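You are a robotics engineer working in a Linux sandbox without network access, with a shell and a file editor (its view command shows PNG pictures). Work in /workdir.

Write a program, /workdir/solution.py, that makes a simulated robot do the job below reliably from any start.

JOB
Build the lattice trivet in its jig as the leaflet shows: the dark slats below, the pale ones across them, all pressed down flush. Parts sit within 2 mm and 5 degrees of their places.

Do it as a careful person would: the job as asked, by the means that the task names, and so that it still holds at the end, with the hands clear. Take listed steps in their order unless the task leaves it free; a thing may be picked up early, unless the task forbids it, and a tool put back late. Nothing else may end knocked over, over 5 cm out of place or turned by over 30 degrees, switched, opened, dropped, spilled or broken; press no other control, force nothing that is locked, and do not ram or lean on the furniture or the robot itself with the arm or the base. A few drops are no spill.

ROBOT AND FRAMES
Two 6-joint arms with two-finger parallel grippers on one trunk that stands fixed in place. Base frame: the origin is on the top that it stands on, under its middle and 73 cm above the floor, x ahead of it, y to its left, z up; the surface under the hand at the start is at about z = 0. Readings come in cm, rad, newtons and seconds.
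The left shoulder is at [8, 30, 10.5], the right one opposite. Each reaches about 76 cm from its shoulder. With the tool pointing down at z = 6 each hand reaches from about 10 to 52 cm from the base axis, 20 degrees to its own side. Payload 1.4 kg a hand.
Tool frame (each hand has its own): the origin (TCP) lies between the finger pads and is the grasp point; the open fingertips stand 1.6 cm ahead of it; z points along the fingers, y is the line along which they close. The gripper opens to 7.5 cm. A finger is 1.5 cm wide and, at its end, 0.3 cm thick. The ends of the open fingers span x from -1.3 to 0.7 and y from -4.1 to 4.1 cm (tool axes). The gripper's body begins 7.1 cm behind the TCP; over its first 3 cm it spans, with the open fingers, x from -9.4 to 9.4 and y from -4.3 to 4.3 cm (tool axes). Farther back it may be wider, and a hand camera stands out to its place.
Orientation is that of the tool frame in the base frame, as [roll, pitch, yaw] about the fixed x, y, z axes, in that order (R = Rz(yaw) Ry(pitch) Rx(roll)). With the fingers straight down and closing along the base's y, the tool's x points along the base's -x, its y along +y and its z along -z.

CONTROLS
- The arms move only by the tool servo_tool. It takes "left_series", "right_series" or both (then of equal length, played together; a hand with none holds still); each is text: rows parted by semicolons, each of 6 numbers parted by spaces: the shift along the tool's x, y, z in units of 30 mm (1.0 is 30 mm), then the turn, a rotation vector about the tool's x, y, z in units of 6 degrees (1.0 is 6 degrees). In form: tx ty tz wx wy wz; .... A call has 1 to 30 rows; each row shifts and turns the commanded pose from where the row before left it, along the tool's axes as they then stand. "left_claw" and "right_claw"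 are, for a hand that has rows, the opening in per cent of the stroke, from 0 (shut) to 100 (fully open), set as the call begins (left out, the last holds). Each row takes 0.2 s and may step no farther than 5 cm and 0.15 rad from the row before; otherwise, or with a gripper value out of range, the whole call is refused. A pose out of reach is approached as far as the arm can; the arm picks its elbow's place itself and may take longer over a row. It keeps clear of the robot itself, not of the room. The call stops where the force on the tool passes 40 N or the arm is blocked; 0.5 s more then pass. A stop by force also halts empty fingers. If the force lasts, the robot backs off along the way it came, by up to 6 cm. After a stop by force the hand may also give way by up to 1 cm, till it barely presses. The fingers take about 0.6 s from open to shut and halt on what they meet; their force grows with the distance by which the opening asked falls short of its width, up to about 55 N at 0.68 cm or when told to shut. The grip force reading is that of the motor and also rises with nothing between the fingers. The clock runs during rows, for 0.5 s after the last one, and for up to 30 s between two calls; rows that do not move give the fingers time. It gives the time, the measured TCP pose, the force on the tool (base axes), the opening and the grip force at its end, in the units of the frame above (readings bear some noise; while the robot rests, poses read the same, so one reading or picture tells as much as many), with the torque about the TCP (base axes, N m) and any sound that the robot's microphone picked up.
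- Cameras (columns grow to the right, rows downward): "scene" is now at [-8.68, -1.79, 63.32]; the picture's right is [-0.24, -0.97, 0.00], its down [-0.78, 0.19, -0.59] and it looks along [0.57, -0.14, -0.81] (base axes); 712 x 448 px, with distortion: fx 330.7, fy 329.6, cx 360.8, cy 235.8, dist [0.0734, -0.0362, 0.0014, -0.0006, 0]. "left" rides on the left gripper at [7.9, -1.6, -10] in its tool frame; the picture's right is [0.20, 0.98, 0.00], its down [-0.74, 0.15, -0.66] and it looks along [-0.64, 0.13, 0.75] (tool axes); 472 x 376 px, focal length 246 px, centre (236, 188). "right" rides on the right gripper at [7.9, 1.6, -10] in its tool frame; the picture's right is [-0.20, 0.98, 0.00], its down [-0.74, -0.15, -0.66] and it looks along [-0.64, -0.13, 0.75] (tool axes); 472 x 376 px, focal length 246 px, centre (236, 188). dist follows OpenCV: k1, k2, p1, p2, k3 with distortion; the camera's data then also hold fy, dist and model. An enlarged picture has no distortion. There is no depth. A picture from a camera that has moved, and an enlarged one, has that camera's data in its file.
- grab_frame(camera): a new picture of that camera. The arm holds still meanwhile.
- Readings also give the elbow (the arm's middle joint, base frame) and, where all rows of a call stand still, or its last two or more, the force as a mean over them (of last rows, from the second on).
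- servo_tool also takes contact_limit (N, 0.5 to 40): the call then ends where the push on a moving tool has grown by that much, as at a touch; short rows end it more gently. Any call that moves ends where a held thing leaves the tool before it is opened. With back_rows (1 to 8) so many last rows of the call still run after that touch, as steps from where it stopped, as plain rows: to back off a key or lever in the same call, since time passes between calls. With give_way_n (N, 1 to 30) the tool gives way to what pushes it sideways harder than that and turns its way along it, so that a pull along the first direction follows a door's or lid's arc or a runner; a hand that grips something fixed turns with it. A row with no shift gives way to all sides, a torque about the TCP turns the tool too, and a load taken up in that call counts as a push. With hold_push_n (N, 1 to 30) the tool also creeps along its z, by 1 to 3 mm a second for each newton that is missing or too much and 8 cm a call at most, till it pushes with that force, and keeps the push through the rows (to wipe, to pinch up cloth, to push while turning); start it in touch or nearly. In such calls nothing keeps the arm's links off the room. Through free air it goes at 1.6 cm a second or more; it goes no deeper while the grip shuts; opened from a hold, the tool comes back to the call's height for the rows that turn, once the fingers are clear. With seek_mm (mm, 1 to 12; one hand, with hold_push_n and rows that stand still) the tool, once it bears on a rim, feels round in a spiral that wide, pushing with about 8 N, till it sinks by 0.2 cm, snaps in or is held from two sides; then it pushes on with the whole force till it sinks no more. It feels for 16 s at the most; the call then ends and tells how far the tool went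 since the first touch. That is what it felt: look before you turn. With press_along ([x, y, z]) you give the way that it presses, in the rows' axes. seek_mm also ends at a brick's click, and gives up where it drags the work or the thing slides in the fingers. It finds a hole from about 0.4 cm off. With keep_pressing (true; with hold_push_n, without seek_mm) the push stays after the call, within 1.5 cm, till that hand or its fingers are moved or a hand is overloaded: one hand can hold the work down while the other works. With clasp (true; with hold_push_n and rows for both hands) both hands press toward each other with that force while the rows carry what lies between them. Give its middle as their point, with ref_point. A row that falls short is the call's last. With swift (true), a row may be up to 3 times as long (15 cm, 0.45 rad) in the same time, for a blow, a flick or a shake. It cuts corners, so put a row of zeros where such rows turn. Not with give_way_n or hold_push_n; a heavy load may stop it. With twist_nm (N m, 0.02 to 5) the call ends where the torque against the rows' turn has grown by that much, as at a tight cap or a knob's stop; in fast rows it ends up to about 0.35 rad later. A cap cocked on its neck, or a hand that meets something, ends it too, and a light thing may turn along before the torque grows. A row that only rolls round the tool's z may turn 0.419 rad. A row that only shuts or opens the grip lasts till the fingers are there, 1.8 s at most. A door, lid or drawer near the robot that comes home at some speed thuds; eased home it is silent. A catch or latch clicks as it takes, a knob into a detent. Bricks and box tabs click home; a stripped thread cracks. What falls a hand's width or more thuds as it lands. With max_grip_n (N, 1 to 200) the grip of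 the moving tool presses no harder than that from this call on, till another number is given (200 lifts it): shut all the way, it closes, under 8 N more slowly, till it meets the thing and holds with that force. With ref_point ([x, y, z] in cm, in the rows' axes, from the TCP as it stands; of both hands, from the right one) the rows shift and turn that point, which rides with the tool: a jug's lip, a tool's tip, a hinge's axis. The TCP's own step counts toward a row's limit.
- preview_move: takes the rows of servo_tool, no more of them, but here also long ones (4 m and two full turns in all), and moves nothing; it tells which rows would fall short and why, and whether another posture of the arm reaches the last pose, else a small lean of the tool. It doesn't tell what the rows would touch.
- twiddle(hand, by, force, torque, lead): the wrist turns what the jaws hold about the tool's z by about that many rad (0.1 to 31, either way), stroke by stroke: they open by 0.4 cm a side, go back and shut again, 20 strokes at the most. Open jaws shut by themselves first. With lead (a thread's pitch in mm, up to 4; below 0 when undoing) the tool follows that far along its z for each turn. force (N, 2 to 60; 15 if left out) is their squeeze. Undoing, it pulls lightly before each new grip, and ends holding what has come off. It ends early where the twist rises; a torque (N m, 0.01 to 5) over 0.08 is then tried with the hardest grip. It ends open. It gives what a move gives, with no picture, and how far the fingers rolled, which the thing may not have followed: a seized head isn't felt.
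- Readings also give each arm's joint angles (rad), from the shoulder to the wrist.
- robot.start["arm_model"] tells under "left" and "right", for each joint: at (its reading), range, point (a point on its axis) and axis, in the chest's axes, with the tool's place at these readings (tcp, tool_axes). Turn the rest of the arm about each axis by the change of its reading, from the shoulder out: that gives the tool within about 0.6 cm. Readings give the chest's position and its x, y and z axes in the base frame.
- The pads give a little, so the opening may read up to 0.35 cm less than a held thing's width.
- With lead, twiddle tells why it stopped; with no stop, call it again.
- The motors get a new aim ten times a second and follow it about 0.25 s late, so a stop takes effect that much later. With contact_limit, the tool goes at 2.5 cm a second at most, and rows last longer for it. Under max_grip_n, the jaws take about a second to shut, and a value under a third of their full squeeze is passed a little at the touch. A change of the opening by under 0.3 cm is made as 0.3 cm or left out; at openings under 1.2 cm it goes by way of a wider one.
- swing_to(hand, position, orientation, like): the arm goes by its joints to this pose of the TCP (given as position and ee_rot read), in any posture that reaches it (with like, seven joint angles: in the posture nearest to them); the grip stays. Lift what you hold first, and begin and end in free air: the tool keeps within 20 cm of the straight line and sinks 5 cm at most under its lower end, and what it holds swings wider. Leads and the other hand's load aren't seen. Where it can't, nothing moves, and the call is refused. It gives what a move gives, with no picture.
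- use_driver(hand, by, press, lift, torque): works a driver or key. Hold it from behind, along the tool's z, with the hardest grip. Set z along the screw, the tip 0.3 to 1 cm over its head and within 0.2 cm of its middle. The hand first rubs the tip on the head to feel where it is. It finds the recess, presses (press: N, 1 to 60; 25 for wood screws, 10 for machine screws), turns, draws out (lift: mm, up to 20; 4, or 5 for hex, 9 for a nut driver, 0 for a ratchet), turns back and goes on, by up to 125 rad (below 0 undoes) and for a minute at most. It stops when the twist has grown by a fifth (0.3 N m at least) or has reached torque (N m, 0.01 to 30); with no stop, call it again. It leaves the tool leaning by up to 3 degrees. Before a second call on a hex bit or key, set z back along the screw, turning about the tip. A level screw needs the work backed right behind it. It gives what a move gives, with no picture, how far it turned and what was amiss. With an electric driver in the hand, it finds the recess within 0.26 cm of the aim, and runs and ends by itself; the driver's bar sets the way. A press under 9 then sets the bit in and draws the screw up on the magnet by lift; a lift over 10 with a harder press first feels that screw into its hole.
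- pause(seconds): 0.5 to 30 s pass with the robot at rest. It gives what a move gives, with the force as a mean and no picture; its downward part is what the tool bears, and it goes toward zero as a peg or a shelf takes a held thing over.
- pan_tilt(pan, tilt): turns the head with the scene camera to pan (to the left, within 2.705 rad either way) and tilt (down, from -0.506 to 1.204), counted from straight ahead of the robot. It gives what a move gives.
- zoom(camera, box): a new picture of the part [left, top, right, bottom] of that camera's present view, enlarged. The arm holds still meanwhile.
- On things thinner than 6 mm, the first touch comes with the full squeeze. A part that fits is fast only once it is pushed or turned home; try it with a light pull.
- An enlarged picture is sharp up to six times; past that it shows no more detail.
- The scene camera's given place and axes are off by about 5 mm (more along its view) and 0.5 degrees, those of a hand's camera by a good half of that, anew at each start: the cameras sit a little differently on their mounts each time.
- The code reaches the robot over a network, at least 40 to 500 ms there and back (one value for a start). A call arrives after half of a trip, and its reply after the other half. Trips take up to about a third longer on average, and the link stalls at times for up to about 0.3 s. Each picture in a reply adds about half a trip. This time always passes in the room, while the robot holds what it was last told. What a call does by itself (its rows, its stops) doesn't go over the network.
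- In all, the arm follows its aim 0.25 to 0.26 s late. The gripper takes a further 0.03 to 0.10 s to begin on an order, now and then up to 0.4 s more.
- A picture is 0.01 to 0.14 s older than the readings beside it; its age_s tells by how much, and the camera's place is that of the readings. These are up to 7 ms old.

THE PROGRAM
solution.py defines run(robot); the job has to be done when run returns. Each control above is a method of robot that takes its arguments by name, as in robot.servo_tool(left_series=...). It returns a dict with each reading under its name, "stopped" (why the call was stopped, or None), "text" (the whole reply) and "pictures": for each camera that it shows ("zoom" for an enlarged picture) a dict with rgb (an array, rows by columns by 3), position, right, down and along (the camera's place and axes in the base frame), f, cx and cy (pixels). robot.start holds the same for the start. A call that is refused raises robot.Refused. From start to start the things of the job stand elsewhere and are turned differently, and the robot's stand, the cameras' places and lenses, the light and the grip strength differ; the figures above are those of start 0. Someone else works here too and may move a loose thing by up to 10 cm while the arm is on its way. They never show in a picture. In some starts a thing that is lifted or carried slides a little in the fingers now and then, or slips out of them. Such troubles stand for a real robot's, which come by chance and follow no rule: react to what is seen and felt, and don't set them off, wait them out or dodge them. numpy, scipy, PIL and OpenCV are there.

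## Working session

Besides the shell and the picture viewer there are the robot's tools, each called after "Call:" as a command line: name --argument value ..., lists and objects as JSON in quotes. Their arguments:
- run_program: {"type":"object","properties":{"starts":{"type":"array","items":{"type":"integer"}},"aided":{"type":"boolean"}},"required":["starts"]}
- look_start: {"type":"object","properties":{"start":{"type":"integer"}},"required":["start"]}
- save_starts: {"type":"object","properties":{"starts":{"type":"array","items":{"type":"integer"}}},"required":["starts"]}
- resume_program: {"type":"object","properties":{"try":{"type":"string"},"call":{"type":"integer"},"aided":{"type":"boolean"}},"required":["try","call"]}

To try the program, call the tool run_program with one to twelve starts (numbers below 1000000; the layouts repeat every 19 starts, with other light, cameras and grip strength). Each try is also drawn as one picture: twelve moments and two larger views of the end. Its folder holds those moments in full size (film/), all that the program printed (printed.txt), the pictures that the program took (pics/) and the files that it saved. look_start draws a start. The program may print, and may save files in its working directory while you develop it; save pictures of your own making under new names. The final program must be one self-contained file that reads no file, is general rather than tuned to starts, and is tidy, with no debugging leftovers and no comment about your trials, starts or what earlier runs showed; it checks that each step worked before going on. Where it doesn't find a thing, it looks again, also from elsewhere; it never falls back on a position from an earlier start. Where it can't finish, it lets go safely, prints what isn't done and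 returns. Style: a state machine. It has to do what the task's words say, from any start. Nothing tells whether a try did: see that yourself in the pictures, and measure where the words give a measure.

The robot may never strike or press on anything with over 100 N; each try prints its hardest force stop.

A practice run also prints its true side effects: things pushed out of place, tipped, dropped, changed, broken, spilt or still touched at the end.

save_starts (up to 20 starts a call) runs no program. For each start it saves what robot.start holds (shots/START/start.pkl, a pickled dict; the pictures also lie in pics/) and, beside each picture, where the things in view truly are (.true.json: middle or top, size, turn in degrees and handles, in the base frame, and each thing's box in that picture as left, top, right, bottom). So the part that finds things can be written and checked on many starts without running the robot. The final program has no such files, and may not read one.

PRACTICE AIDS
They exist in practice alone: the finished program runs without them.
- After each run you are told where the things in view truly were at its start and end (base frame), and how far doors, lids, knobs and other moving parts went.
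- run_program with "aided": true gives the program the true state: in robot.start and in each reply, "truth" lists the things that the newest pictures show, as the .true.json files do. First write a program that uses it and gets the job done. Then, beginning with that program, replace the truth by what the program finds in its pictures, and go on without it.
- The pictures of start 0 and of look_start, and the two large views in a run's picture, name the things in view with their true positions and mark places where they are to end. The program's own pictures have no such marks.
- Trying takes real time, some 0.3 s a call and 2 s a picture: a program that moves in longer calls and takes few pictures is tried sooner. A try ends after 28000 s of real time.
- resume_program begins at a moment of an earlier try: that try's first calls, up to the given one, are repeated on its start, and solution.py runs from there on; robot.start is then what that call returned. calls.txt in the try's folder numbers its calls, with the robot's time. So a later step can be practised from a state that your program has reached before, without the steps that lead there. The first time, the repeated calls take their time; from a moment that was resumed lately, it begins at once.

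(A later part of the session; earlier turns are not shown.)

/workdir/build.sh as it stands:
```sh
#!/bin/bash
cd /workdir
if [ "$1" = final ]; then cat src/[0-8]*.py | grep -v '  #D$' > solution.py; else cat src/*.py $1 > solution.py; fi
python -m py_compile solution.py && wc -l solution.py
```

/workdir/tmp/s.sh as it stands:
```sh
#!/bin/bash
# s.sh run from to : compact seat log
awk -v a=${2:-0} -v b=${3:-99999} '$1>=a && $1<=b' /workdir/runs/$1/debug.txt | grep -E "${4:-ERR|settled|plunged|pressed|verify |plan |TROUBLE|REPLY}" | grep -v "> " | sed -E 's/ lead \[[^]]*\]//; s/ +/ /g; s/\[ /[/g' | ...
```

Call:
run_program --starts '[205,201]' --aided true

```text
start 205: the program ran to its end; ended at 858 s after 556 calls; force stops 0; side effects: none; picture: runs/033_start205/film.png
truly, at the start (base frame, cm): trivet jig middle [37.6, 10.8, 2.0], turned -5.0 degrees; long walnut slat middle [36.4, 50.8, 1.9], turned 146.0 degrees; long walnut slat middle [30.7, 26.4, 2.0], turned 9.0 degrees; short walnut slat middle [28.8, 36.6, 2.0], turned 176.0 degrees; short walnut slat middle [43.7, 34.0, 2.0], turned -8.0 degrees; long maple slat middle [39.0, -9.9, 1.8], turned -150.0 degrees; long maple slat middle [34.5, -23.5, 2.0], turned 1.0 degrees; long maple slat middle [33.7, -28.3, 2.0], turned 0.0 degrees; short maple slat middle [32.9, -18.7, 2.0], turned -1.0 degrees; short maple slat middle [38.1, -36.6, 1.9], turned 82.0 degrees; dark slat board middle [35.1, 37.5, 0.5], turned -88.0 degrees; pale slat board middle [34.5, -23.5, 0.5], turned -90.0 degrees; trivet leaflet middle [62.7, 8.1, 13.3], turned -90.0 degrees; orange featherboard middle [33.4, 66.0, 0.7], turned 1.0 degrees
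truly, at the end (base frame, cm): trivet jig middle [37.6, 10.8, 2.0], turned -5.0 degrees; long walnut slat middle [37.4, 8.8, 4.5], turned 175.0 degrees; long walnut slat middle [37.7, 12.8, 4.5], turned -5.0 degrees; short walnut slat middle [38.1, 16.8, 4.5], turned 175.0 degrees; short walnut slat middle [37.0, 4.9, 4.5], turned -5.0 degrees; long maple slat middle [41.5, 10.5, 4.5], turned 85.0 degrees; long maple slat middle [37.5, 10.8, 4.5], turned 85.0 degrees; long maple slat middle [33.6, 11.2, 4.5], turned 85.0 degrees; short maple slat middle [29.6, 11.5, 4.5], turned 85.0 degrees; short maple slat middle [45.5, 10.2, 4.5], turned 85.0 degrees; orange featherboard middle [33.4, 66.0, 0.7], turned 1.0 degrees; new featherboard middle [33.4, 75.5, 0.7], turned -4.0 degrees; dark slat board middle [35.1, 37.5, 0.5], turned -88.0 degrees
injected 0
Setback: the long dark slat does not go into its slot.
injected 4
Setback: the long pale slat does not go into its slot.
Setback: the right arm was stopped (stopped in row 6 (right hand): the held thing left the tool; the commanded pose is now the measured one).
Setback: the long pale slat does not go into its slot.
The trivet is built.

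start 201: the program ran to its end; ended at 701 s after 379 calls; force stops 0; side effects: none; picture: runs/033_start201/film.png
truly, at the start (base frame, cm): trivet jig middle [41.9, -3.7, 2.0], turned 100.0 degrees; long walnut slat middle [32.5, 26.6, 2.0], turned 0.0 degrees; long walnut slat middle [39.2, 17.7, 2.0], turned 2.0 degrees; short walnut slat middle [40.0, 23.4, 2.0], turned 4.0 degrees; short walnut slat middle [48.1, 34.5, 2.0], turned -6.0 degrees; long maple slat middle [37.9, -23.9, 2.0], turned 0.0 degrees; long maple slat middle [36.7, -33.4, 2.0], turned -1.0 degrees; long maple slat middle [35.7, -38.2, 2.0], turned -2.0 degrees; short maple slat middle [46.5, -27.8, 2.0], turned -178.0 degrees; short maple slat middle [40.0, -42.1, 2.0], turned -11.0 degrees; dark slat board middle [39.9, 26.4, 0.5], turned -88.0 degrees; pale slat board middle [36.7, -33.4, 0.5], turned -92.0 degrees; orange featherboard middle [38.4, 56.0, 0.7], turned 1.0 degrees; new featherboard middle [38.4, 65.5, 0.7], turned -4.0 degrees; trivet leaflet middle [67.2, -2.4, 13.3], turned -90.0 degrees
truly, at the end (base frame, cm): trivet jig middle [41.9, -3.7, 2.0], turned 100.0 degrees; long walnut slat middle [39.9, -4.1, 4.5], turned -80.0 degrees; long walnut slat middle [43.8, -3.4, 4.5], turned -80.0 degrees; short walnut slat middle [36.0, -4.8, 4.5], turned -80.0 degrees; short walnut slat middle [47.8, -2.6, 4.5], turned -80.0 degrees; long maple slat middle [42.6, -7.7, 4.5], turned 11.0 degrees; long maple slat middle [41.1, 0.2, 4.5], turned 11.0 degrees; long maple slat middle [41.9, -3.8, 4.5], turned 11.0 degrees; short maple slat middle [40.4, 4.1, 4.5], turned -170.0 degrees; short maple slat middle [43.3, -11.6, 4.5], turned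 10.0 degrees; orange featherboard middle [38.4, 56.0, 0.7], turned 1.0 degrees; new featherboard middle [38.4, 65.5, 0.7], turned -4.0 degrees
injected 0
Setback: the long dark slat does not go into its slot.
injected 4
Setback: the long pale slat does not go into its slot.
The trivet is built.
```

```bash
cd /workdir && tmp/s.sh 033_start205 150 470 "ERR|settled|plunged|verify |plan |TROUBLE|REPLY|close q|lay at|inspect" | cut -c1-170 | head -120
```

```text
160 ERR [0.14 -0.3 4.12 0.14 -0.26 4.25] F [1.2 -1.5 1. ]
164 close q 0.43/40 [-0.01 -0.01 -0.05 -0.05 0.07 -0.02]
164 ERR [-0.08 -0.03 0.56 -0.08 -0.02 0.54] F [0.9 -0.5 0.9]
169 settled [0.07 0. 0.85 0.07 -0.01 0.86]
170 plunged [-0.19 0.12 0.54 -0.19 0.12 0.46] [2.3 -1.4 3.9]
173 ERR [-0.12 0.21 0.6 -0.12 0.15 0.48] F [3.2 -1.9 10.4]
179 close q 0.49/40 [0.01 0. -0.01 0.06 -0.21 0.04]
179 ERR [-0.08 -0.07 0.87 -0.08 -0.06 0.85] F [2. -1.4 1.7]
183 settled [0.21 0.02 0.85 0.21 -0.02 0.88]
184 plunged [0.1 0.11 0.48 0.1 0.08 0.43] [0.8 -1.3 2.4]
187 ERR [-0.08 -0.03 0.04 -0.08 -0.02 -0.01] F [-1.7 1. 5.4]
194 verify 3 q 0.67 [0. 0. -0.01 0. -0.03 0.08]
204 inspect 4 False q 0.29 [0.39 0.01 1.54 0.39 0.01 1.53]
204 inspect 0 True q 0.73 [0. -0.02 -0.07 0. 0.01 0.04]
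204 inspect 1 True q 0.70 [0. -0.02 -0.07 0. 0.02 0.09]
204 inspect 2 True q 0.74 [0. -0.01 0.03 0. -0.01 0.09]
204 inspect 3 True q 0.72 [0. -0.01 -0.06 0. -0.01 0.09]
204 plan right long pale slat att 0 cost 2.3 grip [-4.53 0. 1.59] [0.29 0. -0.96] 2.7
216 ERR [-0.29 -0.19 4.19 -0.3 -0.32 3.93] F [2.8 2. 0.7]
216 TROUBLE the long pale slat does not go into its slot
216 lay at [18. 6. 1.1] 80.0
233 inspect 4 False q 0.29 [0.39 0.01 1.54 0.39 0.01 1.53]
233 inspect 0 True q 0.73 [0. -0.02 -0.07 0. 0.01 0.04]
233 inspect 1 True q 0.70 [0. -0.02 -0.07 0. 0.02 0.09]
233 inspect 2 True q 0.74 [0. -0.01 0.03 0. -0.01 0.09]
233 inspect 3 True q 0.72 [0. -0.01 -0.06 0. -0.01 0.1 ]
233 plan left long pale slat att 0 cost 1.4 grip [4.49 -0. 1.53] [-0.05 0. -1. ] 2.7
249 ERR [-0. 0.12 4.45 -0. 0.13 4.52] F [2.1 -1. 1.1]
252 close q 0.58/31 [0.01 0. 0.02 -0. 0.03 0.02]
252 ERR [0.03 -0.11 2.7 0.03 -0.07 2.72] F [-0.2 0.4 1.5]
257 settled [0.01 0. 1.46 0.01 0.04 1.41]
258 plunged [0. 0.07 0.44 0. -0.02 0.45] [0.2 -0.6 0.5]
261 ERR [0.05 0.03 0.02 0.05 0.03 -0.1 ] F [3.5 -3.9 9.4]
268 verify 4 q 0.80 [-0. 0.01 -0.13 -0. -0.03 -0.05]
278 inspect 4 True q 0.77 [-0.02 -0.02 0.05 -0.02 0. -0.05]
278 inspect 5 False q 0.23 [0. -0. -0.09 0. -0. -0.1 ]
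278 inspect 6 False q 0.24 [0. 0.01 0.36 0. 0. 0.35]
278 plan right long pale slat att 0 cost 1.5 grip [-4.5 0. 1.57] [0.17 0. -0.98] 2.7
286 REPLY ['clock: 467.9', "right joints allow a turn about the tool's z of: [2.094, -2.269]", 'stopped in row 6 (right hand): the held thing left the
287 TROUBLE the right arm was stopped (stopped in row 6 (right hand): the held thing left the tool; the commanded pose is now the measured one)
299 inspect 4 True q 0.77 [-0.01 -0.02 0.05 -0.02 0. -0.05]
299 inspect 5 False q 0.23 [0. -0. -0.08 0. -0. -0.1 ]
299 inspect 6 False q 0.27 [0.4 0.03 1.86 0.4 0.02 1.85]
299 plan right long pale slat att 0 cost 2.1 grip [-4.47 0. 1.77] [0.17 0. -0.98] 2.7
311 ERR [-0.2 -0.29 4.6 -0.2 -0.39 4.53] F [0.5 0. 0.4]
315 close q 0.65/33 [0.03 0.01 0.03 0.06 -0.6 0.07]
315 ERR [0.02 -0.06 2.31 0.02 -0.04 2.41] F [-0.5 -2.2 -1.8]
322 settled [0.01 -0.03 1.55 0.01 -0.04 1.54]
323 plunged [0.06 -0.02 0.98 0.06 -0.03 1.04] [0.8 0.6 1.3]
326 ERR [-0.1 0.06 0.11 -0.1 0.03 -0.14] F [-0.9 0.3 7.9]
333 verify 6 q 0.80 [0. -0.01 -0.04 0. -0.02 -0.12]
333 plan left long pale slat att 0 cost 2.6 grip [-4.5 0. 1.57] [0.17 0. -0.98] 2.7
349 ERR [-0.12 0.12 4.23 -0.12 0.04 3.92] F [1.3 -1.4 0.4]
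352 close q 0.55/32 [-0.05 -0.02 0.05 -0.05 0.6 0.17]
352 ERR [-0.19 -0.02 2.68 -0.19 0.09 2.6 ] F [2.2 -1.4 0.6]
364 settled [-0.13 -0.02 1.52 -0.13 -0.01 1.48]
365 plunged [0.01 0.01 0.93 0.01 -0.02 0.97] [1.7 0. 1.3]
368 ERR [-0.1 0.01 0.88 -0.1 0.02 1.08] F [0.7 -1.5 9.7]
370 TROUBLE the long pale slat does not go into its slot
370 lay at [18. 3. 1.1] -59.99999999999999
377 plan left long pale slat att 0 cost 1.4 grip [-4.49 0. 1.53] [0.05 0. -1. ] 2.7
389 ERR [-0.1 0.18 4.11 -0.1 0.16 3.96] F [1.3 -1.7 0.9]
392 close q 0.56/32 [-0.03 -0.01 0.04 0.02 0.17 0.07]
392 ERR [-0.16 0.02 2.56 -0.16 0.15 2.38] F [2.1 0.2 0.8]
401 settled [-0.11 -0.04 1.4 -0.11 -0.05 1.41]
402 plunged [-0.1 -0.05 0.85 -0.1 -0.07 0.86] [0.7 0.2 2.2]
405 ERR [0.02 -0.09 0.9 0.02 -0.15 0.98] F [0.7 -1. 10.6]
410 close q 0.60/30 [-0. -0. 0.03 0.04 -0.1 0.03]
410 ERR [-0.02 -0.17 2.75 -0.02 -0.16 2.83] F [-1.5 1.1 -1. ]
414 settled [-0.12 0.04 1.32 -0.12 0.04 1.3 ]
415 plunged [-0.18 0.03 0.95 -0.18 0.01 1.06] [2.4 -1.5 2.8]
418 ERR [-0.18 0.03 0.91 -0.18 0.03 1.08] F [2.7 -1.4 12.1]
424 close q 0.62/31 [0. -0. 0.02 0.03 -0.1 -0. ]
424 ERR [-0.1 -0.01 2.37 -0.1 0.05 2.43] F [-1.7 0.7 -0.1]
428 settled [0.16 0.05 1.39 0.16 0.03 1.38]
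429 plunged [0.23 0.05 1.03 0.23 0.02 1.05] [3.2 -0.6 3. ]
432 ERR [0.25 0.01 0.96 0.25 0.03 1.06] F [2.5 -2.6 10.4]
437 close q 0.64/30 [0. -0.01 0.01 -0.01 -0.02 -0.03]
437 ERR [0.14 -0.19 2.37 0.14 -0.21 2.38] F [1.2 -0.6 0.8]
439 settled [-0.05 0.14 1.58 -0.05 0.13 1.64]
440 plunged [-0.02 0.07 0.5 -0.02 0.04 0.45] [0.1 -0.7 0.9]
443 ERR [-0.04 -0.02 -0.12 -0.04 0.03 -0.05] F [1.2 -0.6 10.5]
450 verify 5 q 0.78 [-0. 0.01 -0.12 -0. -0.02 -0.03]
450 plan right short pale slat att 0 cost 1.1 grip [0.5 -0. 1.57] [-0.17 0. -0.98] 2.7
465 ERR [0.52 0.13 4.69 0.52 0.05 4.67] F [0.3 0.5 0.2]
469 close q 0.67/33 [-0.05 0. -0.05 -0.14 0.52 0.14]
469 ERR [-0.06 -0.05 2.82 -0.06 -0. 2.73] F [-1.5 -2. -1.2]
```

```bash
cd /workdir && ./build.sh final && awk 'length>120' solution.py; grep -n "dbg\|Rec(\|STATE\|Handover" solution.py; python3 -m pyflakes solution.py 2>/dev/null; cp solution.py tmp/solution_034.py; rm -rf tmp/src_034; cp -r src tmp/src_034; diff tmp/solution_031.py solution.py
```

```text
1803 solution.py
665,666c665,667
<     turned = [tool @ turn('y', a * DEG) @ inv(tool) @ T for a in range(-24, 25, 6)]
<     turned = view.search(kind, turned, grid(tool[:3, 0], 4.5, tool[:3, 2], 1.2, 0.15))
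---
>     pads = tool @ pose(EZ)
>     turned = [pads @ turn('y', a * DEG) @ inv(pads) @ T for a in range(-20, 21, 4)]
>     displaced = view.search(kind, turned, grid(tool[:3, 0], 4.5, tool[:3, 2], 1.2, 0.15))
674c675,676
<     return simplest_fit(unmoved, fits(slid, firm), [fit for fit in fits(turned, free) if fit.count >= least])
---
>     bold = [view.refine(kind, G, free) for G in turned] + fits(displaced, free)
>     return simplest_fit(unmoved, fits(slid, firm), [fit for fit in bold if fit.count >= least])
1077c1079
< Handover = namedtuple('Handover', 'place grip')
---
> Placing = namedtuple('Placing', 'place grip')
1185c1187,1197
< def plan_lay(arm, things, next_grips=()):
---
> def laying_cost(arm, T, things):
>     return stance_cost(arm, T, things, width(arm.quarter) + 1.5, 0.1)
> 
> 
> def plain_grip(arm):
>     """The ordinary grip most like the hand's own; a slat held askew turns between the pads as it meets the ground."""
>     return min((grip for _, grip in grips(arm.load.shape, arm.quarter)),
>                key=lambda grip: np.linalg.norm(to_vector(arm.load.pose @ grip) * [1, 1, 1, 9, 9, 9]))
> 
> 
> def plan_lay(arm, grip, things, next_grips=()):
1187,1189c1199
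<     grip, quarter = inv(arm.load.pose), arm.quarter
<     places = [(stance_cost(arm, T @ grip, things, width(quarter) + 1.5, 0.1), T)
<               for T in free_places(arm.load.shape, quarter, things)]
---
>     places = [(laying_cost(arm, T @ grip, things), T) for T in free_places(arm.load.shape, arm.quarter, things)]
1196c1206
<     return best and best[1]
---
>     return best and Placing(best[1], grip)
1237c1247
<                 found.append((cost + 5 * np.linalg.norm(best.fun), Handover(place, other)))
---
>                 found.append((cost + 5 * np.linalg.norm(best.fun), Placing(place, other)))
1737,1740c1747,1749
<         place = plan_lay(arm, things, next_grips)
<         if place is None:
<             place = plan_lay(arm, things)
<         if place is None:
---
>         plan = (plan_lay(arm, inv(arm.load.pose), things, next_grips) or plan_lay(arm, inv(arm.load.pose), things)
>                 or plan_lay(arm, plain_grip(arm), things))
>         if not plan:
1742c1751,1752
<         arm.travel(arm.raised(arm.joints_for(place @ inv(arm.load.pose)), 3), things)
---
>         place, grip = plan
>         arm.travel(arm.raised(arm.joints_for(place @ grip), 3), things)
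1745c1755,1757
<         arm.slide_to(pose(-EZ * 0.4) @ place @ inv(arm.load.pose), step=0.5)
---
>         if laying_cost(arm, place @ inv(arm.load.pose), things) < np.inf:
>             grip = inv(arm.load.pose)
>         arm.slide_to(pose(-EZ * 0.4) @ place @ grip, step=0.5)
```

Call:
run_program --starts '[212,213,214,215,216,217,218,219,220,221,222,223]'

```text
start 212: the program ran to its end; ended at 574 s after 367 calls; force stops 0; side effects: none; picture: runs/034_start212/film.png
truly, at the start (base frame, cm): trivet jig middle [34.5, -7.1, 2.0], turned 92.0 degrees; long walnut slat middle [32.9, 24.9, 2.0], turned 1.0 degrees; long walnut slat middle [32.3, 19.6, 2.0], turned -169.0 degrees; short walnut slat middle [45.0, 33.1, 2.0], turned -88.0 degrees; short walnut slat middle [33.9, 30.5, 2.0], turned -16.0 degrees; long maple slat middle [40.7, -26.6, 2.0], turned 1.0 degrees; long maple slat middle [39.7, -36.2, 2.0], turned 0.0 degrees; long maple slat middle [33.8, -41.1, 2.0], turned 0.0 degrees; short maple slat middle [38.2, -31.4, 2.0], turned -2.0 degrees; short maple slat middle [40.5, -49.0, 2.0], turned -85.0 degrees; pale slat board middle [39.7, -36.2, 0.5], turned -91.0 degrees; dark slat board middle [35.1, 22.0, 0.5], turned -87.0 degrees; orange featherboard middle [38.4, 51.0, 0.7], turned 1.0 degrees; new featherboard middle [38.4, 60.5, 0.7], turned -4.0 degrees; trivet leaflet middle [66.7, -6.0, 13.3], turned -90.0 degrees
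truly, at the end (base frame, cm): trivet jig middle [34.5, -7.1, 2.0], turned 92.0 degrees; long walnut slat middle [32.5, -7.2, 4.5], turned -88.0 degrees; long walnut slat middle [36.5, -7.1, 4.5], turned 92.0 degrees; short walnut slat middle [40.5, -6.9, 4.5], turned 92.0 degrees; short walnut slat middle [28.5, -7.4, 4.5], turned -88.0 degrees; long maple slat middle [34.3, -3.2, 4.5], turned 2.0 degrees; long maple slat middle [34.6, -11.2, 4.5], turned 2.0 degrees; long maple slat middle [34.4, -7.2, 4.5], turned 2.0 degrees; short maple slat middle [34.8, -15.2, 4.5], turned 2.0 degrees; short maple slat middle [34.1, 0.8, 4.5], turned 2.0 degrees; black star knob middle [28.5, 70.5, 1.4], turned 90.0 degrees; new featherboard middle [38.4, 60.5, 0.7], turned -4.0 degrees; orange featherboard middle [38.4, 51.0, 0.7], turned 1.0 degrees; pale slat board middle [39.7, -36.2, 0.5], turned -91.0 degrees
Setback: the long dark slat does not sit flush.
The trivet is built.

start 213: the program ran to its end; ended at 570 s after 361 calls; force stops 0; side effects: none; picture: runs/034_start213/film.png
truly, at the start (base frame, cm): trivet jig middle [38.0, 4.1, 2.0], turned -90.0 degrees; long walnut slat middle [36.7, 36.3, 2.0], turned -2.0 degrees; long walnut slat middle [47.1, 26.7, 2.0], turned -4.0 degrees; short walnut slat middle [32.3, 26.8, 2.0], turned -104.0 degrees; short walnut slat middle [47.7, 30.6, 2.0], turned 2.0 degrees; long maple slat middle [38.3, -16.8, 2.0], turned 6.0 degrees; long maple slat middle [38.1, -27.7, 2.0], turned -1.0 degrees; long maple slat middle [37.2, -32.4, 2.0], turned -2.0 degrees; short maple slat middle [38.0, -23.1, 2.0], turned -3.0 degrees; short maple slat middle [32.9, -39.2, 2.0], turned -151.0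 degrees; dark slat board middle [38.6, 33.3, 0.5], turned -90.0 degrees; pale slat board middle [38.1, -27.7, 0.5], turned -92.0 degrees; orange featherboard middle [38.4, 61.0, 0.7], turned 1.0 degrees; trivet leaflet middle [66.0, 1.2, 13.3], turned -92.0 degrees; new featherboard middle [38.4, 70.5, 0.7], turned -4.0 degrees
truly, at the end (base frame, cm): trivet jig middle [38.0, 4.1, 2.0], turned -90.0 degrees; long walnut slat middle [36.0, 4.1, 4.5], turned -90.0 degrees; long walnut slat middle [40.0, 4.1, 4.5], turned -90.0 degrees; short walnut slat middle [32.0, 4.1, 4.5], turned -90.0 degrees; short walnut slat middle [44.0, 4.0, 4.5], turned -90.0 degrees; long maple slat middle [38.0, 8.1, 4.5], turned 0.0 degrees; long maple slat middle [38.0, 0.1, 4.5], turned 0.0 degrees; long maple slat middle [38.0, 4.1, 4.5], turned 0.0 degrees; short maple slat middle [38.1, 12.1, 4.5], turned -1.0 degrees; short maple slat middle [37.9, -3.9, 4.5], turned 179.0 degrees; orange featherboard middle [38.4, 61.0, 0.7], turned 1.0 degrees; new featherboard middle [38.4, 70.5, 0.7], turned -4.0 degrees
Setback: the long dark slat does not sit flush.
The trivet is built.

start 214: the program ran to its end; ended at 607 s after 335 calls; force stops 0; side effects: none; picture: runs/034_start214/film.png
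truly, at the start (base frame, cm): trivet jig middle [40.0, -3.0, 2.0], turned -90.0 degrees; long walnut slat middle [35.8, 29.5, 2.0], turned 179.0 degrees; long walnut slat middle [36.0, 16.8, 2.0], turned -162.0 degrees; short walnut slat middle [49.2, 30.0, 2.0], turned 97.0 degrees; short walnut slat middle [39.1, 34.2, 2.0], turned 170.0 degrees; long maple slat middle [41.3, -22.7, 2.0], turned 1.0 degrees; long maple slat middle [40.4, -32.3, 2.0], turned 0.0 degrees; long maple slat middle [39.5, -37.1, 2.0], turned -1.0 degrees; short maple slat middle [36.1, -27.6, 2.0], turned -168.0 degrees; short maple slat middle [42.9, -44.0, 2.0], turned -165.0 degrees; dark slat board middle [38.7, 28.8, 0.5], turned -88.0 degrees; pale slat board middle [40.4, -32.3, 0.5], turned -91.0 degrees; orange featherboard middle [38.4, 56.0, 0.7], turned 1.0 degrees; new featherboard middle [38.4, 65.5, 0.7], turned -4.0 degrees; trivet leaflet middle [68.2, -3.6, 13.3], turned -90.0 degrees
truly, at the end (base frame, cm): trivet jig middle [40.0, -3.0, 2.0], turned -90.0 degrees; long walnut slat middle [38.0, -3.1, 4.5], turned 90.0 degrees; long walnut slat middle [42.0, -3.0, 4.5], turned 90.0 degrees; short walnut slat middle [46.0, -3.0, 4.5], turned 90.0 degrees; short walnut slat middle [34.0, -3.1, 4.5], turned 90.0 degrees; long maple slat middle [40.0, 1.0, 4.5], turned 0.0 degrees; long maple slat middle [40.0, -3.0, 4.5], turned 0.0 degrees; long maple slat middle [40.0, -7.0, 4.5], turned 0.0 degrees; short maple slat middle [40.0, -11.1, 4.5], turned -180.0 degrees; short maple slat middle [40.0, 4.9, 4.5], turned -180.0 degrees; orange featherboard middle [38.4, 56.0, 0.7], turned 1.0 degrees; new featherboard middle [38.4, 65.5, 0.7], turned -4.0 degrees
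The trivet is built.

start 215: the program ran to its end; ended at 974 s after 492 calls; force stops 0; side effects: none; picture: runs/034_start215/film.png
truly, at the start (base frame, cm): trivet jig middle [21.8, -4.9, 2.0], turned -20.0 degrees; long walnut slat middle [27.5, 30.5, 2.0], turned -2.0 degrees; long walnut slat middle [23.5, 16.2, 2.0], turned 174.0 degrees; short walnut slat middle [29.5, 24.5, 2.0], turned 2.0 degrees; short walnut slat middle [32.2, 39.7, 2.0], turned 71.0 degrees; long maple slat middle [30.5, -24.1, 2.0], turned 3.0 degrees; long maple slat middle [37.3, -32.1, 2.0], turned 6.0 degrees; long maple slat middle [22.7, -37.5, 2.0], turned -177.0 degrees; short maple slat middle [28.7, -47.1, 1.9], turned 109.0 degrees; short maple slat middle [36.4, -45.7, 2.0], turned 145.0 degrees; dark slat board middle [29.5, 27.5, 0.5], turned -90.0 degrees; pale slat board middle [29.9, -33.7, 0.5], turned -89.0 degrees; orange featherboard middle [28.4, 56.0, 0.7], turned 1.0 degrees; trivet leaflet middle [57.4, -3.5, 13.3], turned -91.0 degrees; new featherboard middle [28.4, 65.5, 0.7], turned -4.0 degrees
truly, at the end (base frame, cm): trivet jig middle [21.8, -4.9, 2.0], turned -20.0 degrees; long walnut slat middle [22.4, -3.0, 4.5], turned -20.0 degrees; long walnut slat middle [21.1, -6.8, 4.5], turned 160.0 degrees; short walnut slat middle [23.8, 0.8, 4.5], turned -20.0 degrees; short walnut slat middle [19.8, -10.5, 4.5], turned -20.0 degrees; long maple slat middle [18.0, -3.6, 4.5], turned 70.0 degrees; long maple slat middle [21.8, -4.9, 4.5], turned 70.0 degrees; long maple slat middle [25.5, -6.2, 4.5], turned -110.0 degrees; short maple slat middle [14.2, -2.2, 4.5], turned -110.0 degrees; short maple slat middle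 [29.3, -7.6, 4.5], turned -110.0 degrees; orange featherboard middle [28.4, 56.0, 0.7], turned 1.0 degrees; new featherboard middle [28.4, 65.5, 0.7], turned -4.0 degrees; pale slat board middle [29.9, -33.7, 0.5], turned -89.0 degrees
The trivet is built.

start 216: the program ran to its end; ended at 715 s after 420 calls; force stops 0; side effects: none; picture: runs/034_start216/film.png
truly, at the start (base frame, cm): trivet jig middle [33.5, 11.6, 2.0], turned 23.0 degrees; long walnut slat middle [32.1, 54.0, 2.0], turned 57.0 degrees; long walnut slat middle [38.5, 33.8, 2.0], turned 0.0 degrees; short walnut slat middle [32.5, 38.5, 2.0], turned 1.0 degrees; short walnut slat middle [46.5, 53.2, 2.0], turned -14.0 degrees; long maple slat middle [36.6, -7.6, 2.0], turned 175.0 degrees; long maple slat middle [39.5, -18.5, 2.0], turned 1.0 degrees; long maple slat middle [38.7, -23.3, 2.0], turned 0.0 degrees; short maple slat middle [37.9, -13.7, 2.0], turned -1.0 degrees; short maple slat middle [31.6, -31.8, 1.1], turned 0.0 degrees; pale slat board middle [39.5, -18.5, 0.5], turned -90.0 degrees; dark slat board middle [39.5, 42.5, 0.5], turned -90.0 degrees; trivet leaflet middle [67.5, 12.7, 13.3], turned -92.0 degrees; orange featherboard middle [38.4, 71.0, 0.7], turned 1.0 degrees
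truly, at the end (base frame, cm): trivet jig middle [33.5, 11.6, 2.0], turned 23.0 degrees; long walnut slat middle [34.2, 9.8, 4.5], turned 23.0 degrees; long walnut slat middle [32.7, 13.4, 4.5], turned 23.0 degrees; short walnut slat middle [31.1, 17.1, 4.5], turned 23.0 degrees; short walnut slat middle [35.8, 6.1, 4.5], turned 23.0 degrees; long maple slat middle [33.4, 11.6, 4.5], turned 113.0 degrees; long maple slat middle [37.1, 13.2, 4.5], turned 113.0 degrees; long maple slat middle [29.8, 10.0, 4.5], turned 113.0 degrees; short maple slat middle [40.8, 14.8, 4.5], turned 113.0 degrees; short maple slat middle [26.1, 8.5, 4.5], turned 113.0 degrees; orange featherboard middle [38.4, 71.0, 0.7], turned 1.0 degrees; dark slat board middle [39.5, 42.5, 0.5], turned -90.0 degrees; new featherboard middle [38.4, 80.5, 0.7], turned -4.0 degrees
Setback: a long dark slat does not sit in its place.
Setback: a long dark slat does not sit in its place.
The trivet is built.

start 217: the program ran to its end; ended at 678 s after 363 calls; force stops 0; side effects: none; picture: runs/034_start217/film.png
truly, at the start (base frame, cm): trivet jig middle [40.0, 2.0, 2.0], turned -90.0 degrees; long walnut slat middle [41.3, 33.6, 2.0], turned -176.0 degrees; long walnut slat middle [46.3, 17.8, 0.6], turned -172.0 degrees; short walnut slat middle [38.8, 28.7, 2.0], turned 9.0 degrees; short walnut slat middle [34.4, 42.2, 2.0], turned -133.0 degrees; long maple slat middle [47.3, -22.2, 2.0], turned -88.0 degrees; long maple slat middle [33.8, -28.1, 2.0], turned -170.0 degrees; long maple slat middle [38.2, -33.3, 2.0], turned -1.0 degrees; short maple slat middle [33.9, -20.5, 2.0], turned 15.0 degrees; short maple slat middle [43.4, -44.1, 0.6], turned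 0.0 degrees; dark slat board middle [38.4, 31.7, 0.5], turned -83.0 degrees; pale slat board middle [39.1, -28.6, 0.5], turned -91.0 degrees; orange featherboard middle [38.4, 61.0, 0.7], turned 1.0 degrees; trivet leaflet middle [67.9, 2.9, 13.3], turned -89.0 degrees; new featherboard middle [38.4, 70.5, 0.7], turned -4.0 degrees
truly, at the end (base frame, cm): trivet jig middle [40.0, 2.0, 2.0], turned -90.0 degrees; long walnut slat middle [38.0, 2.0, 4.5], turned 90.0 degrees; long walnut slat middle [42.0, 2.0, 4.5], turned -90.0 degrees; short walnut slat middle [46.0, 2.0, 4.5], turned -90.0 degrees; short walnut slat middle [34.0, 2.0, 4.5], turned 90.0 degrees; long maple slat middle [40.0, 6.0, 4.5], turned -180.0 degrees; long maple slat middle [40.0, 2.0, 4.5], turned -180.0 degrees; long maple slat middle [40.0, -2.0, 4.5], turned 0.0 degrees; short maple slat middle [40.0, -6.1, 4.5], turned 0.0 degrees; short maple slat middle [40.0, 10.0, 4.5], turned 180.0 degrees; orange featherboard middle [38.4, 61.0, 0.7], turned 1.0 degrees; new featherboard middle [38.4, 70.5, 0.7], turned -4.0 degrees
The trivet is built.

start 218: the program ran to its end; ended at 667 s after 370 calls; force stops 0; side effects: none; picture: runs/034_start218/film.png
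truly, at the start (base frame, cm): trivet jig middle [34.2, 5.6, 2.0], turned -80.0 degrees; long walnut slat middle [31.5, 40.8, 2.0], turned -178.0 degrees; long walnut slat middle [32.9, 26.8, 2.0], turned 3.0 degrees; short walnut slat middle [33.6, 32.6, 2.0], turned 5.0 degrees; short walnut slat middle [27.0, 36.5, 2.0], turned -1.0 degrees; long maple slat middle [35.3, -13.9, 2.0], turned 2.0 degrees; long maple slat middle [34.5, -23.5, 2.0], turned 1.0 degrees; long maple slat middle [32.2, -28.7, 2.0], turned -4.0 degrees; short maple slat middle [37.3, -18.0, 2.0], turned 16.0 degrees; short maple slat middle [40.2, -38.8, 1.1], turned 166.0 degrees; dark slat board middle [33.5, 35.6, 0.5], turned -87.0 degrees; pale slat board middle [34.5, -23.5, 0.5], turned -90.0 degrees; trivet leaflet middle [62.5, 7.0, 13.3], turned -90.0 degrees; orange featherboard middle [33.4, 66.0, 0.7], turned 1.0 degrees
truly, at the end (base frame, cm): trivet jig middle [34.2, 5.6, 2.0], turned -80.0 degrees; long walnut slat middle [36.1, 5.9, 4.5], turned 100.0 degrees; long walnut slat middle [32.2, 5.2, 4.5], turned -80.0 degrees; short walnut slat middle [40.1, 6.6, 4.5], turned -80.0 degrees; short walnut slat middle [28.3, 4.5, 4.5], turned -80.0 degrees; long maple slat middle [33.5, 9.5, 4.5], turned 10.0 degrees; long maple slat middle [34.9, 1.6, 4.5], turned 10.0 degrees; long maple slat middle [34.2, 5.6, 4.5], turned 10.0 degrees; short maple slat middle [35.6, -2.3, 4.5], turned 10.0 degrees; short maple slat middle [32.8, 13.5, 4.5], turned 10.0 degrees; orange featherboard middle [33.4, 66.0, 0.7], turned 1.0 degrees; new featherboard middle [33.4, 75.5, 0.7], turned -4.0 degrees; dark slat board middle [33.5, 35.6, 0.5], turned -87.0 degrees
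The trivet is built.

start 219: the program ran to its end; ended at 713 s after 396 calls; force stops 0; side effects: none; picture: runs/034_start219/film.png
truly, at the start (base frame, cm): trivet jig middle [32.3, 1.9, 2.0], turned -113.0 degrees; long walnut slat middle [37.5, 35.5, 2.0], turned -2.0 degrees; long walnut slat middle [38.5, 23.8, 2.0], turned 0.0 degrees; short walnut slat middle [39.5, 29.5, 2.0], turned 2.0 degrees; short walnut slat middle [41.0, 44.5, 2.0], turned 177.0 degrees; long maple slat middle [40.3, -18.9, 2.0], turned 2.0 degrees; long maple slat middle [39.5, -28.5, 2.0], turned 1.0 degrees; long maple slat middle [35.0, -41.9, 1.9], turned -88.0 degrees; short maple slat middle [43.4, -23.6, 2.0], turned -14.0 degrees; short maple slat middle [42.3, -39.0, 2.0], turned 44.0 degrees; dark slat board middle [39.5, 32.5, 0.5], turned -90.0 degrees; pale slat board middle [39.5, -28.5, 0.5], turned -90.0 degrees; orange featherboard middle [38.4, 61.0, 0.7], turned 1.0 degrees; trivet leaflet middle [66.3, 3.6, 13.3], turned -90.0 degrees; new featherboard middle [38.4, 70.5, 0.7], turned -4.0 degrees
truly, at the end (base frame, cm): trivet jig middle [32.3, 1.9, 2.0], turned -113.0 degrees; long walnut slat middle [30.4, 2.6, 4.5], turned -113.0 degrees; long walnut slat middle [34.1, 1.1, 4.5], turned -113.0 degrees; short walnut slat middle [26.8, 4.2, 4.5], turned -113.0 degrees; short walnut slat middle [37.8, -0.5, 4.5], turned 67.0 degrees; long maple slat middle [32.3, 1.9, 4.5], turned -23.0 degrees; long maple slat middle [30.7, -1.8, 4.5], turned -23.0 degrees; long maple slat middle [33.8, 5.5, 4.5], turned -23.0 degrees; short maple slat middle [29.2, -5.5, 4.5], turned -23.0 degrees; short maple slat middle [35.4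, 9.2, 4.5], turned 157.0 degrees; orange featherboard middle [38.4, 61.0, 0.7], turned 1.0 degrees; new featherboard middle [38.4, 70.5, 0.7], turned -4.0 degrees
Setback: the right arm was stopped (stopped in row 6 (right hand): the held thing left the tool; the commanded pose is now the measured one).
The trivet is built.

start 220: the program ran to its end; ended at 633 s after 394 calls; force stops 0; side effects: none; picture: runs/034_start220/film.png
truly, at the start (base frame, cm): trivet jig middle [41.9, -3.7, 2.0], turned 100.0 degrees; long walnut slat middle [32.5, 26.6, 2.0], turned 0.0 degrees; long walnut slat middle [39.2, 17.7, 2.0], turned 2.0 degrees; short walnut slat middle [40.0, 23.4, 2.0], turned 4.0 degrees; short walnut slat middle [48.1, 34.5, 2.0], turned -6.0 degrees; long maple slat middle [37.9, -23.9, 2.0], turned 0.0 degrees; long maple slat middle [36.7, -33.4, 2.0], turned -1.0 degrees; long maple slat middle [35.7, -38.2, 2.0], turned -2.0 degrees; short maple slat middle [46.5, -27.8, 2.0], turned -178.0 degrees; short maple slat middle [40.0, -42.1, 2.0], turned -11.0 degrees; dark slat board middle [39.9, 26.4, 0.5], turned -88.0 degrees; pale slat board middle [36.7, -33.4, 0.5], turned -92.0 degrees; orange featherboard middle [38.4, 56.0, 0.7], turned 1.0 degrees; new featherboard middle [38.4, 65.5, 0.7], turned -4.0 degrees; trivet leaflet middle [67.2, -2.4, 13.3], turned -90.0 degrees
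truly, at the end (base frame, cm): trivet jig middle [41.9, -3.7, 2.0], turned 100.0 degrees; long walnut slat middle [39.9, -4.1, 4.5], turned -80.0 degrees; long walnut slat middle [43.8, -3.4, 4.5], turned -80.0 degrees; short walnut slat middle [36.0, -4.8, 4.5], turned -80.0 degrees; short walnut slat middle [47.8, -2.6, 4.5], turned -80.0 degrees; long maple slat middle [42.6, -7.7, 4.5], turned 11.0 degrees; long maple slat middle [41.2, 0.2, 4.5], turned 11.0 degrees; long maple slat middle [41.9, -3.8, 4.5], turned 11.0 degrees; short maple slat middle [40.4, 4.1, 4.5], turned -170.0 degrees; short maple slat middle [43.3, -11.6, 4.5], turned 10.0 degrees; orange featherboard middle [38.4, 56.0, 0.7], turned 1.0 degrees; new featherboard middle [38.4, 65.5, 0.7], turned -4.0 degrees
Setback: the right arm was stopped (stopped in row 10 (right hand): the held thing left the tool; the commanded pose is now the measured one).
The trivet is built.

start 221: the program ran to its end; ended at 547 s after 333 calls; force stops 0; side effects: none; picture: runs/034_start221/film.png
truly, at the start (base frame, cm): trivet jig middle [38.1, -0.8, 2.0], turned 180.0 degrees; long walnut slat middle [36.7, 33.2, 2.0], turned -9.0 degrees; long walnut slat middle [36.3, 21.4, 2.0], turned -7.0 degrees; short walnut slat middle [38.0, 27.0, 2.0], turned -5.0 degrees; short walnut slat middle [37.3, 40.2, 2.0], turned -170.0 degrees; long maple slat middle [36.3, -19.7, 2.0], turned 0.0 degrees; long maple slat middle [34.0, -41.2, 2.0], turned 3.0 degrees; long maple slat middle [34.1, -34.0, 2.0], turned -2.0 degrees; short maple slat middle [33.7, -24.4, 2.0], turned -3.0 degrees; short maple slat middle [37.7, -28.4, 2.0], turned 2.0 degrees; dark slat board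 middle [38.4, 29.9, 0.5], turned -97.0 degrees; pale slat board middle [35.1, -29.2, 0.5], turned -92.0 degrees; orange featherboard middle [38.4, 61.0, 0.7], turned 1.0 degrees; trivet leaflet middle [66.8, 2.9, 13.3], turned -91.0 degrees; new featherboard middle [38.4, 70.5, 0.7], turned -4.0 degrees
truly, at the end (base frame, cm): trivet jig middle [38.1, -0.8, 2.0], turned 180.0 degrees; long walnut slat middle [38.1, 1.2, 4.5], turned 0.0 degrees; long walnut slat middle [38.0, -2.8, 4.5], turned 0.0 degrees; short walnut slat middle [38.1, 5.2, 4.5], turned 0.0 degrees; short walnut slat middle [38.0, -6.8, 4.5], turned 180.0 degrees; long maple slat middle [42.0, -0.9, 4.5], turned 90.0 degrees; long maple slat middle [34.0, -0.8, 4.5], turned 90.0 degrees; long maple slat middle [38.0, -0.8, 4.5], turned 90.0 degrees; short maple slat middle [30.1, -0.8, 4.5], turned 90.0 degrees; short maple slat middle [46.0, -0.9, 4.5], turned 90.0 degrees; orange featherboard middle [38.4, 61.0, 0.7], turned 1.0 degrees; new featherboard middle [38.4, 70.5, 0.7], turned -4.0 degrees
Setback: the long dark slat is not where it was.
The trivet is built.

start 222: the program ran to its end; ended at 781 s after 365 calls; force stops 0; side effects: none; picture: runs/034_start222/film.png
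truly, at the start (base frame, cm): trivet jig middle [35.3, 7.2, 2.0], turned -84.0 degrees; long walnut slat middle [36.2, 47.0, 2.0], turned -170.0 degrees; long walnut slat middle [37.6, 33.3, 2.0], turned 177.0 degrees; short walnut slat middle [36.3, 37.3, 2.0], turned 4.0 degrees; short walnut slat middle [39.4, 25.3, 0.6], turned -180.0 degrees; long maple slat middle [38.3, -14.4, 2.0], turned 2.0 degrees; long maple slat middle [38.1, -20.7, 2.0], turned -20.0 degrees; long maple slat middle [32.5, -31.0, 2.0], turned 1.0 degrees; short maple slat middle [48.1, -9.5, 0.6], turned -177.0 degrees; short maple slat middle [44.4, -34.6, 2.0], turned -8.0 degrees; pale slat board middle [37.6, -24.0, 0.5], turned -90.0 degrees; dark slat board middle [36.2, 40.3, 0.5], turned -88.0 degrees; trivet leaflet middle [67.0, 5.6, 13.3], turned -87.0 degrees; orange featherboard middle [38.4, 66.0, 0.7], turned 1.0 degrees
truly, at the end (base frame, cm): trivet jig middle [35.3, 7.2, 2.0], turned -84.0 degrees; long walnut slat middle [37.3, 7.4, 4.5], turned 96.0 degrees; long walnut slat middle [33.3, 7.0, 4.5], turned 96.0 degrees; short walnut slat middle [29.3, 6.5, 4.5], turned -84.0 degrees; short walnut slat middle [41.2, 7.8, 4.5], turned -84.0 degrees; long maple slat middle [34.8, 11.1, 4.5], turned 6.0 degrees; long maple slat middle [35.7, 3.2, 4.5], turned 6.0 degrees; long maple slat middle [35.3, 7.2, 4.5], turned 6.0 degrees; short maple slat middle [34.4, 15.1, 4.5], turned 6.0 degrees; short maple slat middle [36.2, -0.8, 4.5], turned 6.0 degrees; orange featherboard middle [38.4, 66.0, 0.7], turned 1.0 degrees; new featherboard middle [38.4, 75.5, 0.7], turned -4.0 degrees; dark slat board middle [36.2, 40.3, 0.5], turned -88.0 degrees
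The trivet is built.

start 223: the program ran to its end; ended at 1878 s after 1062 calls; force stops 1, the hardest at 40 N; side effects: none; picture: runs/034_start223/film.png
truly, at the start (base frame, cm): trivet jig middle [40.0, -3.0, 2.0], turned -90.0 degrees; long walnut slat middle [36.8, 30.6, 2.0], turned -1.0 degrees; long walnut slat middle [38.1, 18.9, 2.0], turned 1.0 degrees; short walnut slat middle [38.9, 24.7, 2.0], turned 3.0 degrees; short walnut slat middle [33.1, 38.2, 2.0], turned -137.0 degrees; long maple slat middle [34.8, -19.8, 1.7], turned -177.0 degrees; long maple slat middle [36.0, -34.2, 2.0], turned -10.0 degrees; long maple slat middle [34.5, -42.5, 2.0], turned 172.0 degrees; short maple slat middle [48.4, -25.0, 2.0], turned 27.0 degrees; short maple slat middle [32.5, -45.5, 2.0], turned -14.0 degrees; dark slat board middle [38.9, 27.7, 0.5], turned -89.0 degrees; pale slat board middle [36.0, -34.2, 0.5], turned -101.0 degrees; orange featherboard middle [38.4, 56.0, 0.7], turned 1.0 degrees; trivet leaflet middle [67.3, -3.9, 13.3], turned -90.0 degrees; new featherboard middle [38.4, 65.5, 0.7], turned -4.0 degrees
truly, at the end (base frame, cm): trivet jig middle [40.0, -3.0, 2.0], turned -90.0 degrees; long walnut slat middle [38.0, -3.0, 4.5], turned -90.0 degrees; long walnut slat middle [42.0, -3.0, 4.5], turned -90.0 degrees; short walnut slat middle [34.0, -3.0, 4.5], turned 90.0 degrees; short walnut slat middle [46.0, -3.0, 4.5], turned -90.0 degrees; long maple slat middle [39.9, -7.0, 4.5], turned -180.0 degrees; long maple slat middle [39.9, 1.0, 4.5], turned -180.0 degrees; long maple slat middle [39.9, -3.0, 4.5], turned 0.0 degrees; short maple slat middle [39.9, 5.0, 4.5], turned 0.0 degrees;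 short maple slat middle [40.0, -11.1, 4.5], turned 0.0 degrees; orange featherboard middle [38.4, 56.0, 0.7], turned 1.0 degrees; new featherboard middle [38.4, 65.5, 0.7], turned -4.0 degrees; pale slat board middle [36.0, -34.2, 0.5], turned -101.0 degrees
Setback: the long dark slat does not sit flush.
Setback: the right arm was stopped (stopped in row 2 (right hand): the force on the tool passed its limit at 40 N (the readings are from after the stop); the commanded pose is now the measured one).
Setback: the long pale slat does not sit flush.
Setback: the long pale slat does not sit flush.
Setback: the long pale slat does not sit flush.
Setback: the fingers did not close on the long pale slat as they should.
Setback: a long pale slat does not sit in its place.
Setback: the short pale slat is not where it was.
Setback: a long pale slat does not sit in its place.
Setback: the long pale slat does not sit flush.
Setback: the long pale slat does not sit flush.
Setback: the fingers did not close on the long pale slat as they should.
Setback: a long pale slat does not sit in its place.
Setback: a long pale slat does not sit in its place.
Setback: a long pale slat does not sit in its place.
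Setback: a short dark slat does not sit in its place.
Setback: a short dark slat does not sit in its place.
Setback: the long pale slat is not where it was.
Setback: the short dark slat is not seen in the left hand.
Setback: the short dark slat is not seen in the left hand.
Setback: the short dark slat is not seen in its slot.
Setback: a short dark slat does not sit in its place.
The trivet is built.
```

View /workdir/runs/034_start223/film.png

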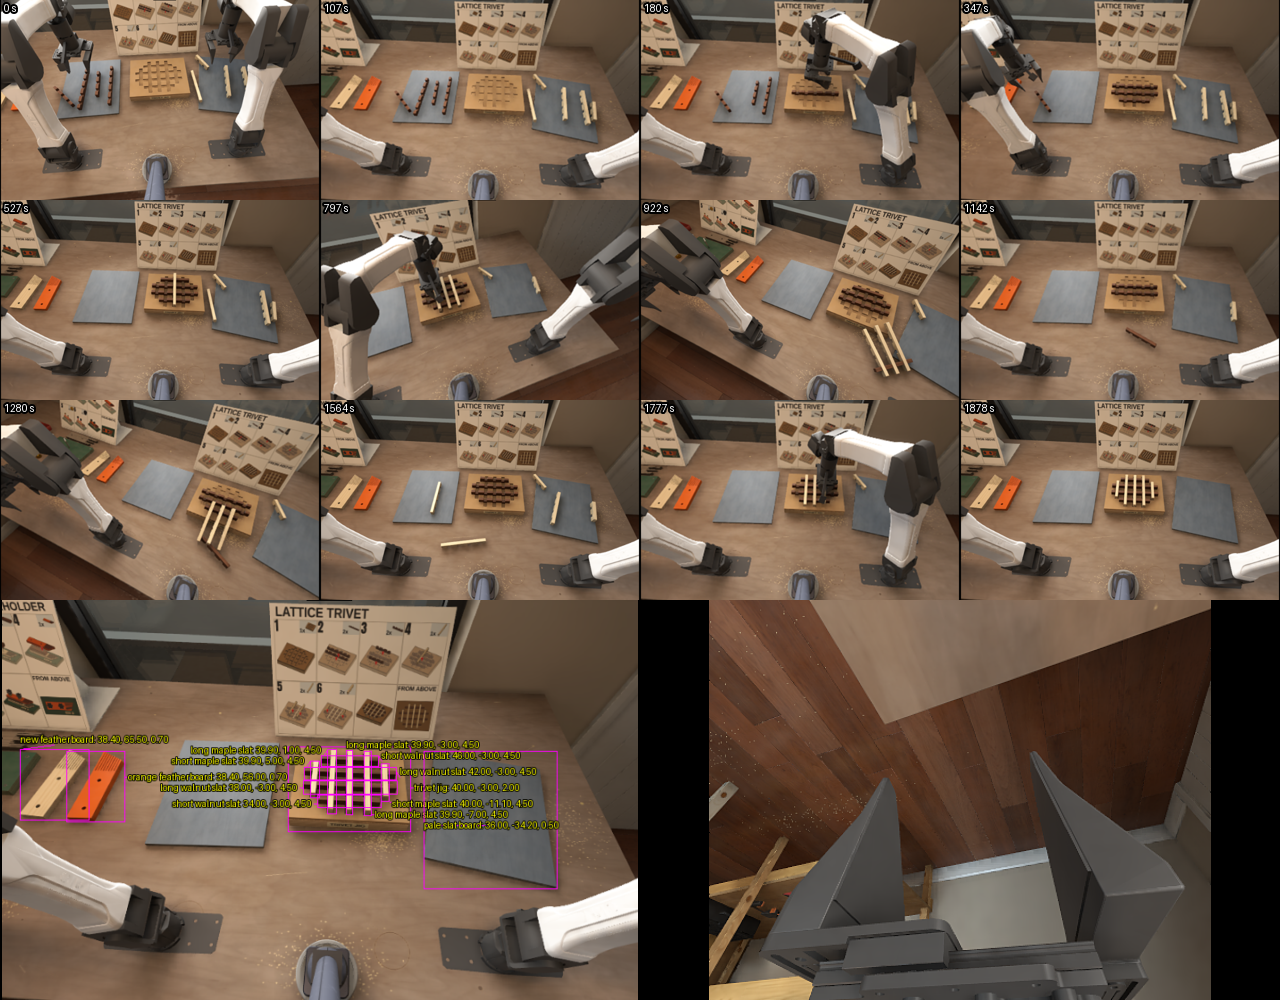

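```bash
cd /workdir; cat > tmp/cl.py <<'E'
import sys
L=[l.split() for l in open('/workdir/runs/%s/calls.txt'%sys.argv[1])]
m={'servo_tool':'.','grab_frame':'G','zoom':'z','pause':' PAUSE ','pan_tilt':' P','swing_to':' SWING '}
a,b=int(sys.argv[2]),int(sys.argv[3]);s=''
for l in L:
    if a<=int(l[0])<=b:
        c=m[l[3]]
        s+=c+(l[0] if c in('G',) or 'PAUSE' in c else '')
print(s)
E
python3 tmp/cl.py 034_start223 0 1100; cat tmp/jigs.py
```

```text
.. PG4zzzzzz..G13.G15.G17..G20.G22....G27.G29.G31..G34.G36.. PG40zzzzzz.G48.G50...G54.G56..G59z.........G70....G75....G80..G83....G88.G90..G93z..... SWING  PAUSE 101... PG106zzzzzz..G115.G117z....G123....G128...G132..G135...G139.G141..G144z............G158....G163.G165..G168...G172.G174..G177z......G185....G190.G192.G194...G198..G201..G204........G213..G216..G219z......G227....G232z......G240...G244z.....G251....G256.. PG260zzzzzz.G268..G271...G275.G277..G280z.......G289....G294.. PG298zzzzzz..G307.....G313....G318.G320.G322z.............G337....G342.. PG346zzzzzz.G354.G356...G360.G362.G364z..........G376....G381.G383.G385... PAUSE 389.... PG395zzzzzz..G404 PAUSE 405.... PG411zzzzzz..G420.G422....G427.G429..G432z........G442....G447.G449.G451...G455.G457..G460z................G478....G483z........G493....G498....G503..G506.. PAUSE 509.... PG515zzzzzz..G524..G527....G532.G534..... PG541zzzzzz..G550...G554....G559.G561..... PG568zzzzzz..G577 PAUSE 578.... PG584zzzzzz..G593...G597....G602.G604..... PG611zzzzzz...G621..G624...G628 PAUSE 629.... PG635zzzzzz..G644 PAUSE 645.. PG649zzzzzz.G657.... PG663zzzzzz.G671..G674...G678..G681..G684z......G692....G697 PAUSE 698.... PG704zzzzzz..G713..G716....G721.G723.... PG729zzzzzz..G738....G743....G748..G751..... PG758zzzzzz..G767...G771...G775.G777.... PG783zzzzzz..G792...G796....G801..G804...G808.......G816..G819.G821z......G829....G834z........G844....G849..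 PG853zzzzzz..G862..G865...G869.G871..G874z.........G885....G890.. PG894zzzzzz.G902.G904...G908.G910.G912z..........G924....G929.. PG933zzzzzz.G941.G943...G947.G949..G952z.......G961....G966....G971..G974....G979..G982.G984z......G992....G997.G999.G1001...G1005.G1007..G1010z.......G1019....G1024.G1026.G1028...G1032.G1034.G1036z.........G1047....G1052.. PG1056zzzzzz
exec(open('/workdir/tmp/insp.py').read().split("if __name__")[0])
d=glob.glob('/workdir/runs/'+sys.argv[1])[0];c=np.array(eval(sys.argv[2]));ims=[]
for fs in surveys(d)[2:]:
    v=hview(fs);q=v.project(c+np.array([(15,17,0),(15,-17,0),(-15,-17,0),(-15,17,0)])).astype(np.float32)
    M=cv2.getPerspectiveTransform(q,np.float32([(0,0),(630,0),(630,555),(0,555)]))
    im=cv2.warpPerspective(np.clip(v.rgb,0,255).astype(np.uint8)[...,::-1],M,(630,555),flags=cv2.INTER_CUBIC)
    cv2.putText(im,os.path.basename(fs[0])[:3],(4,24),0,.8,(0,255,255),2);ims.append(im)
ims+=[ims[0]*0]*(-len(ims)%3)
cv2.imwrite('/workdir/tmp/a.png',np.vstack([np.hstack(ims[i:i+3]) for i in range(0,len(ims),3)]))
```

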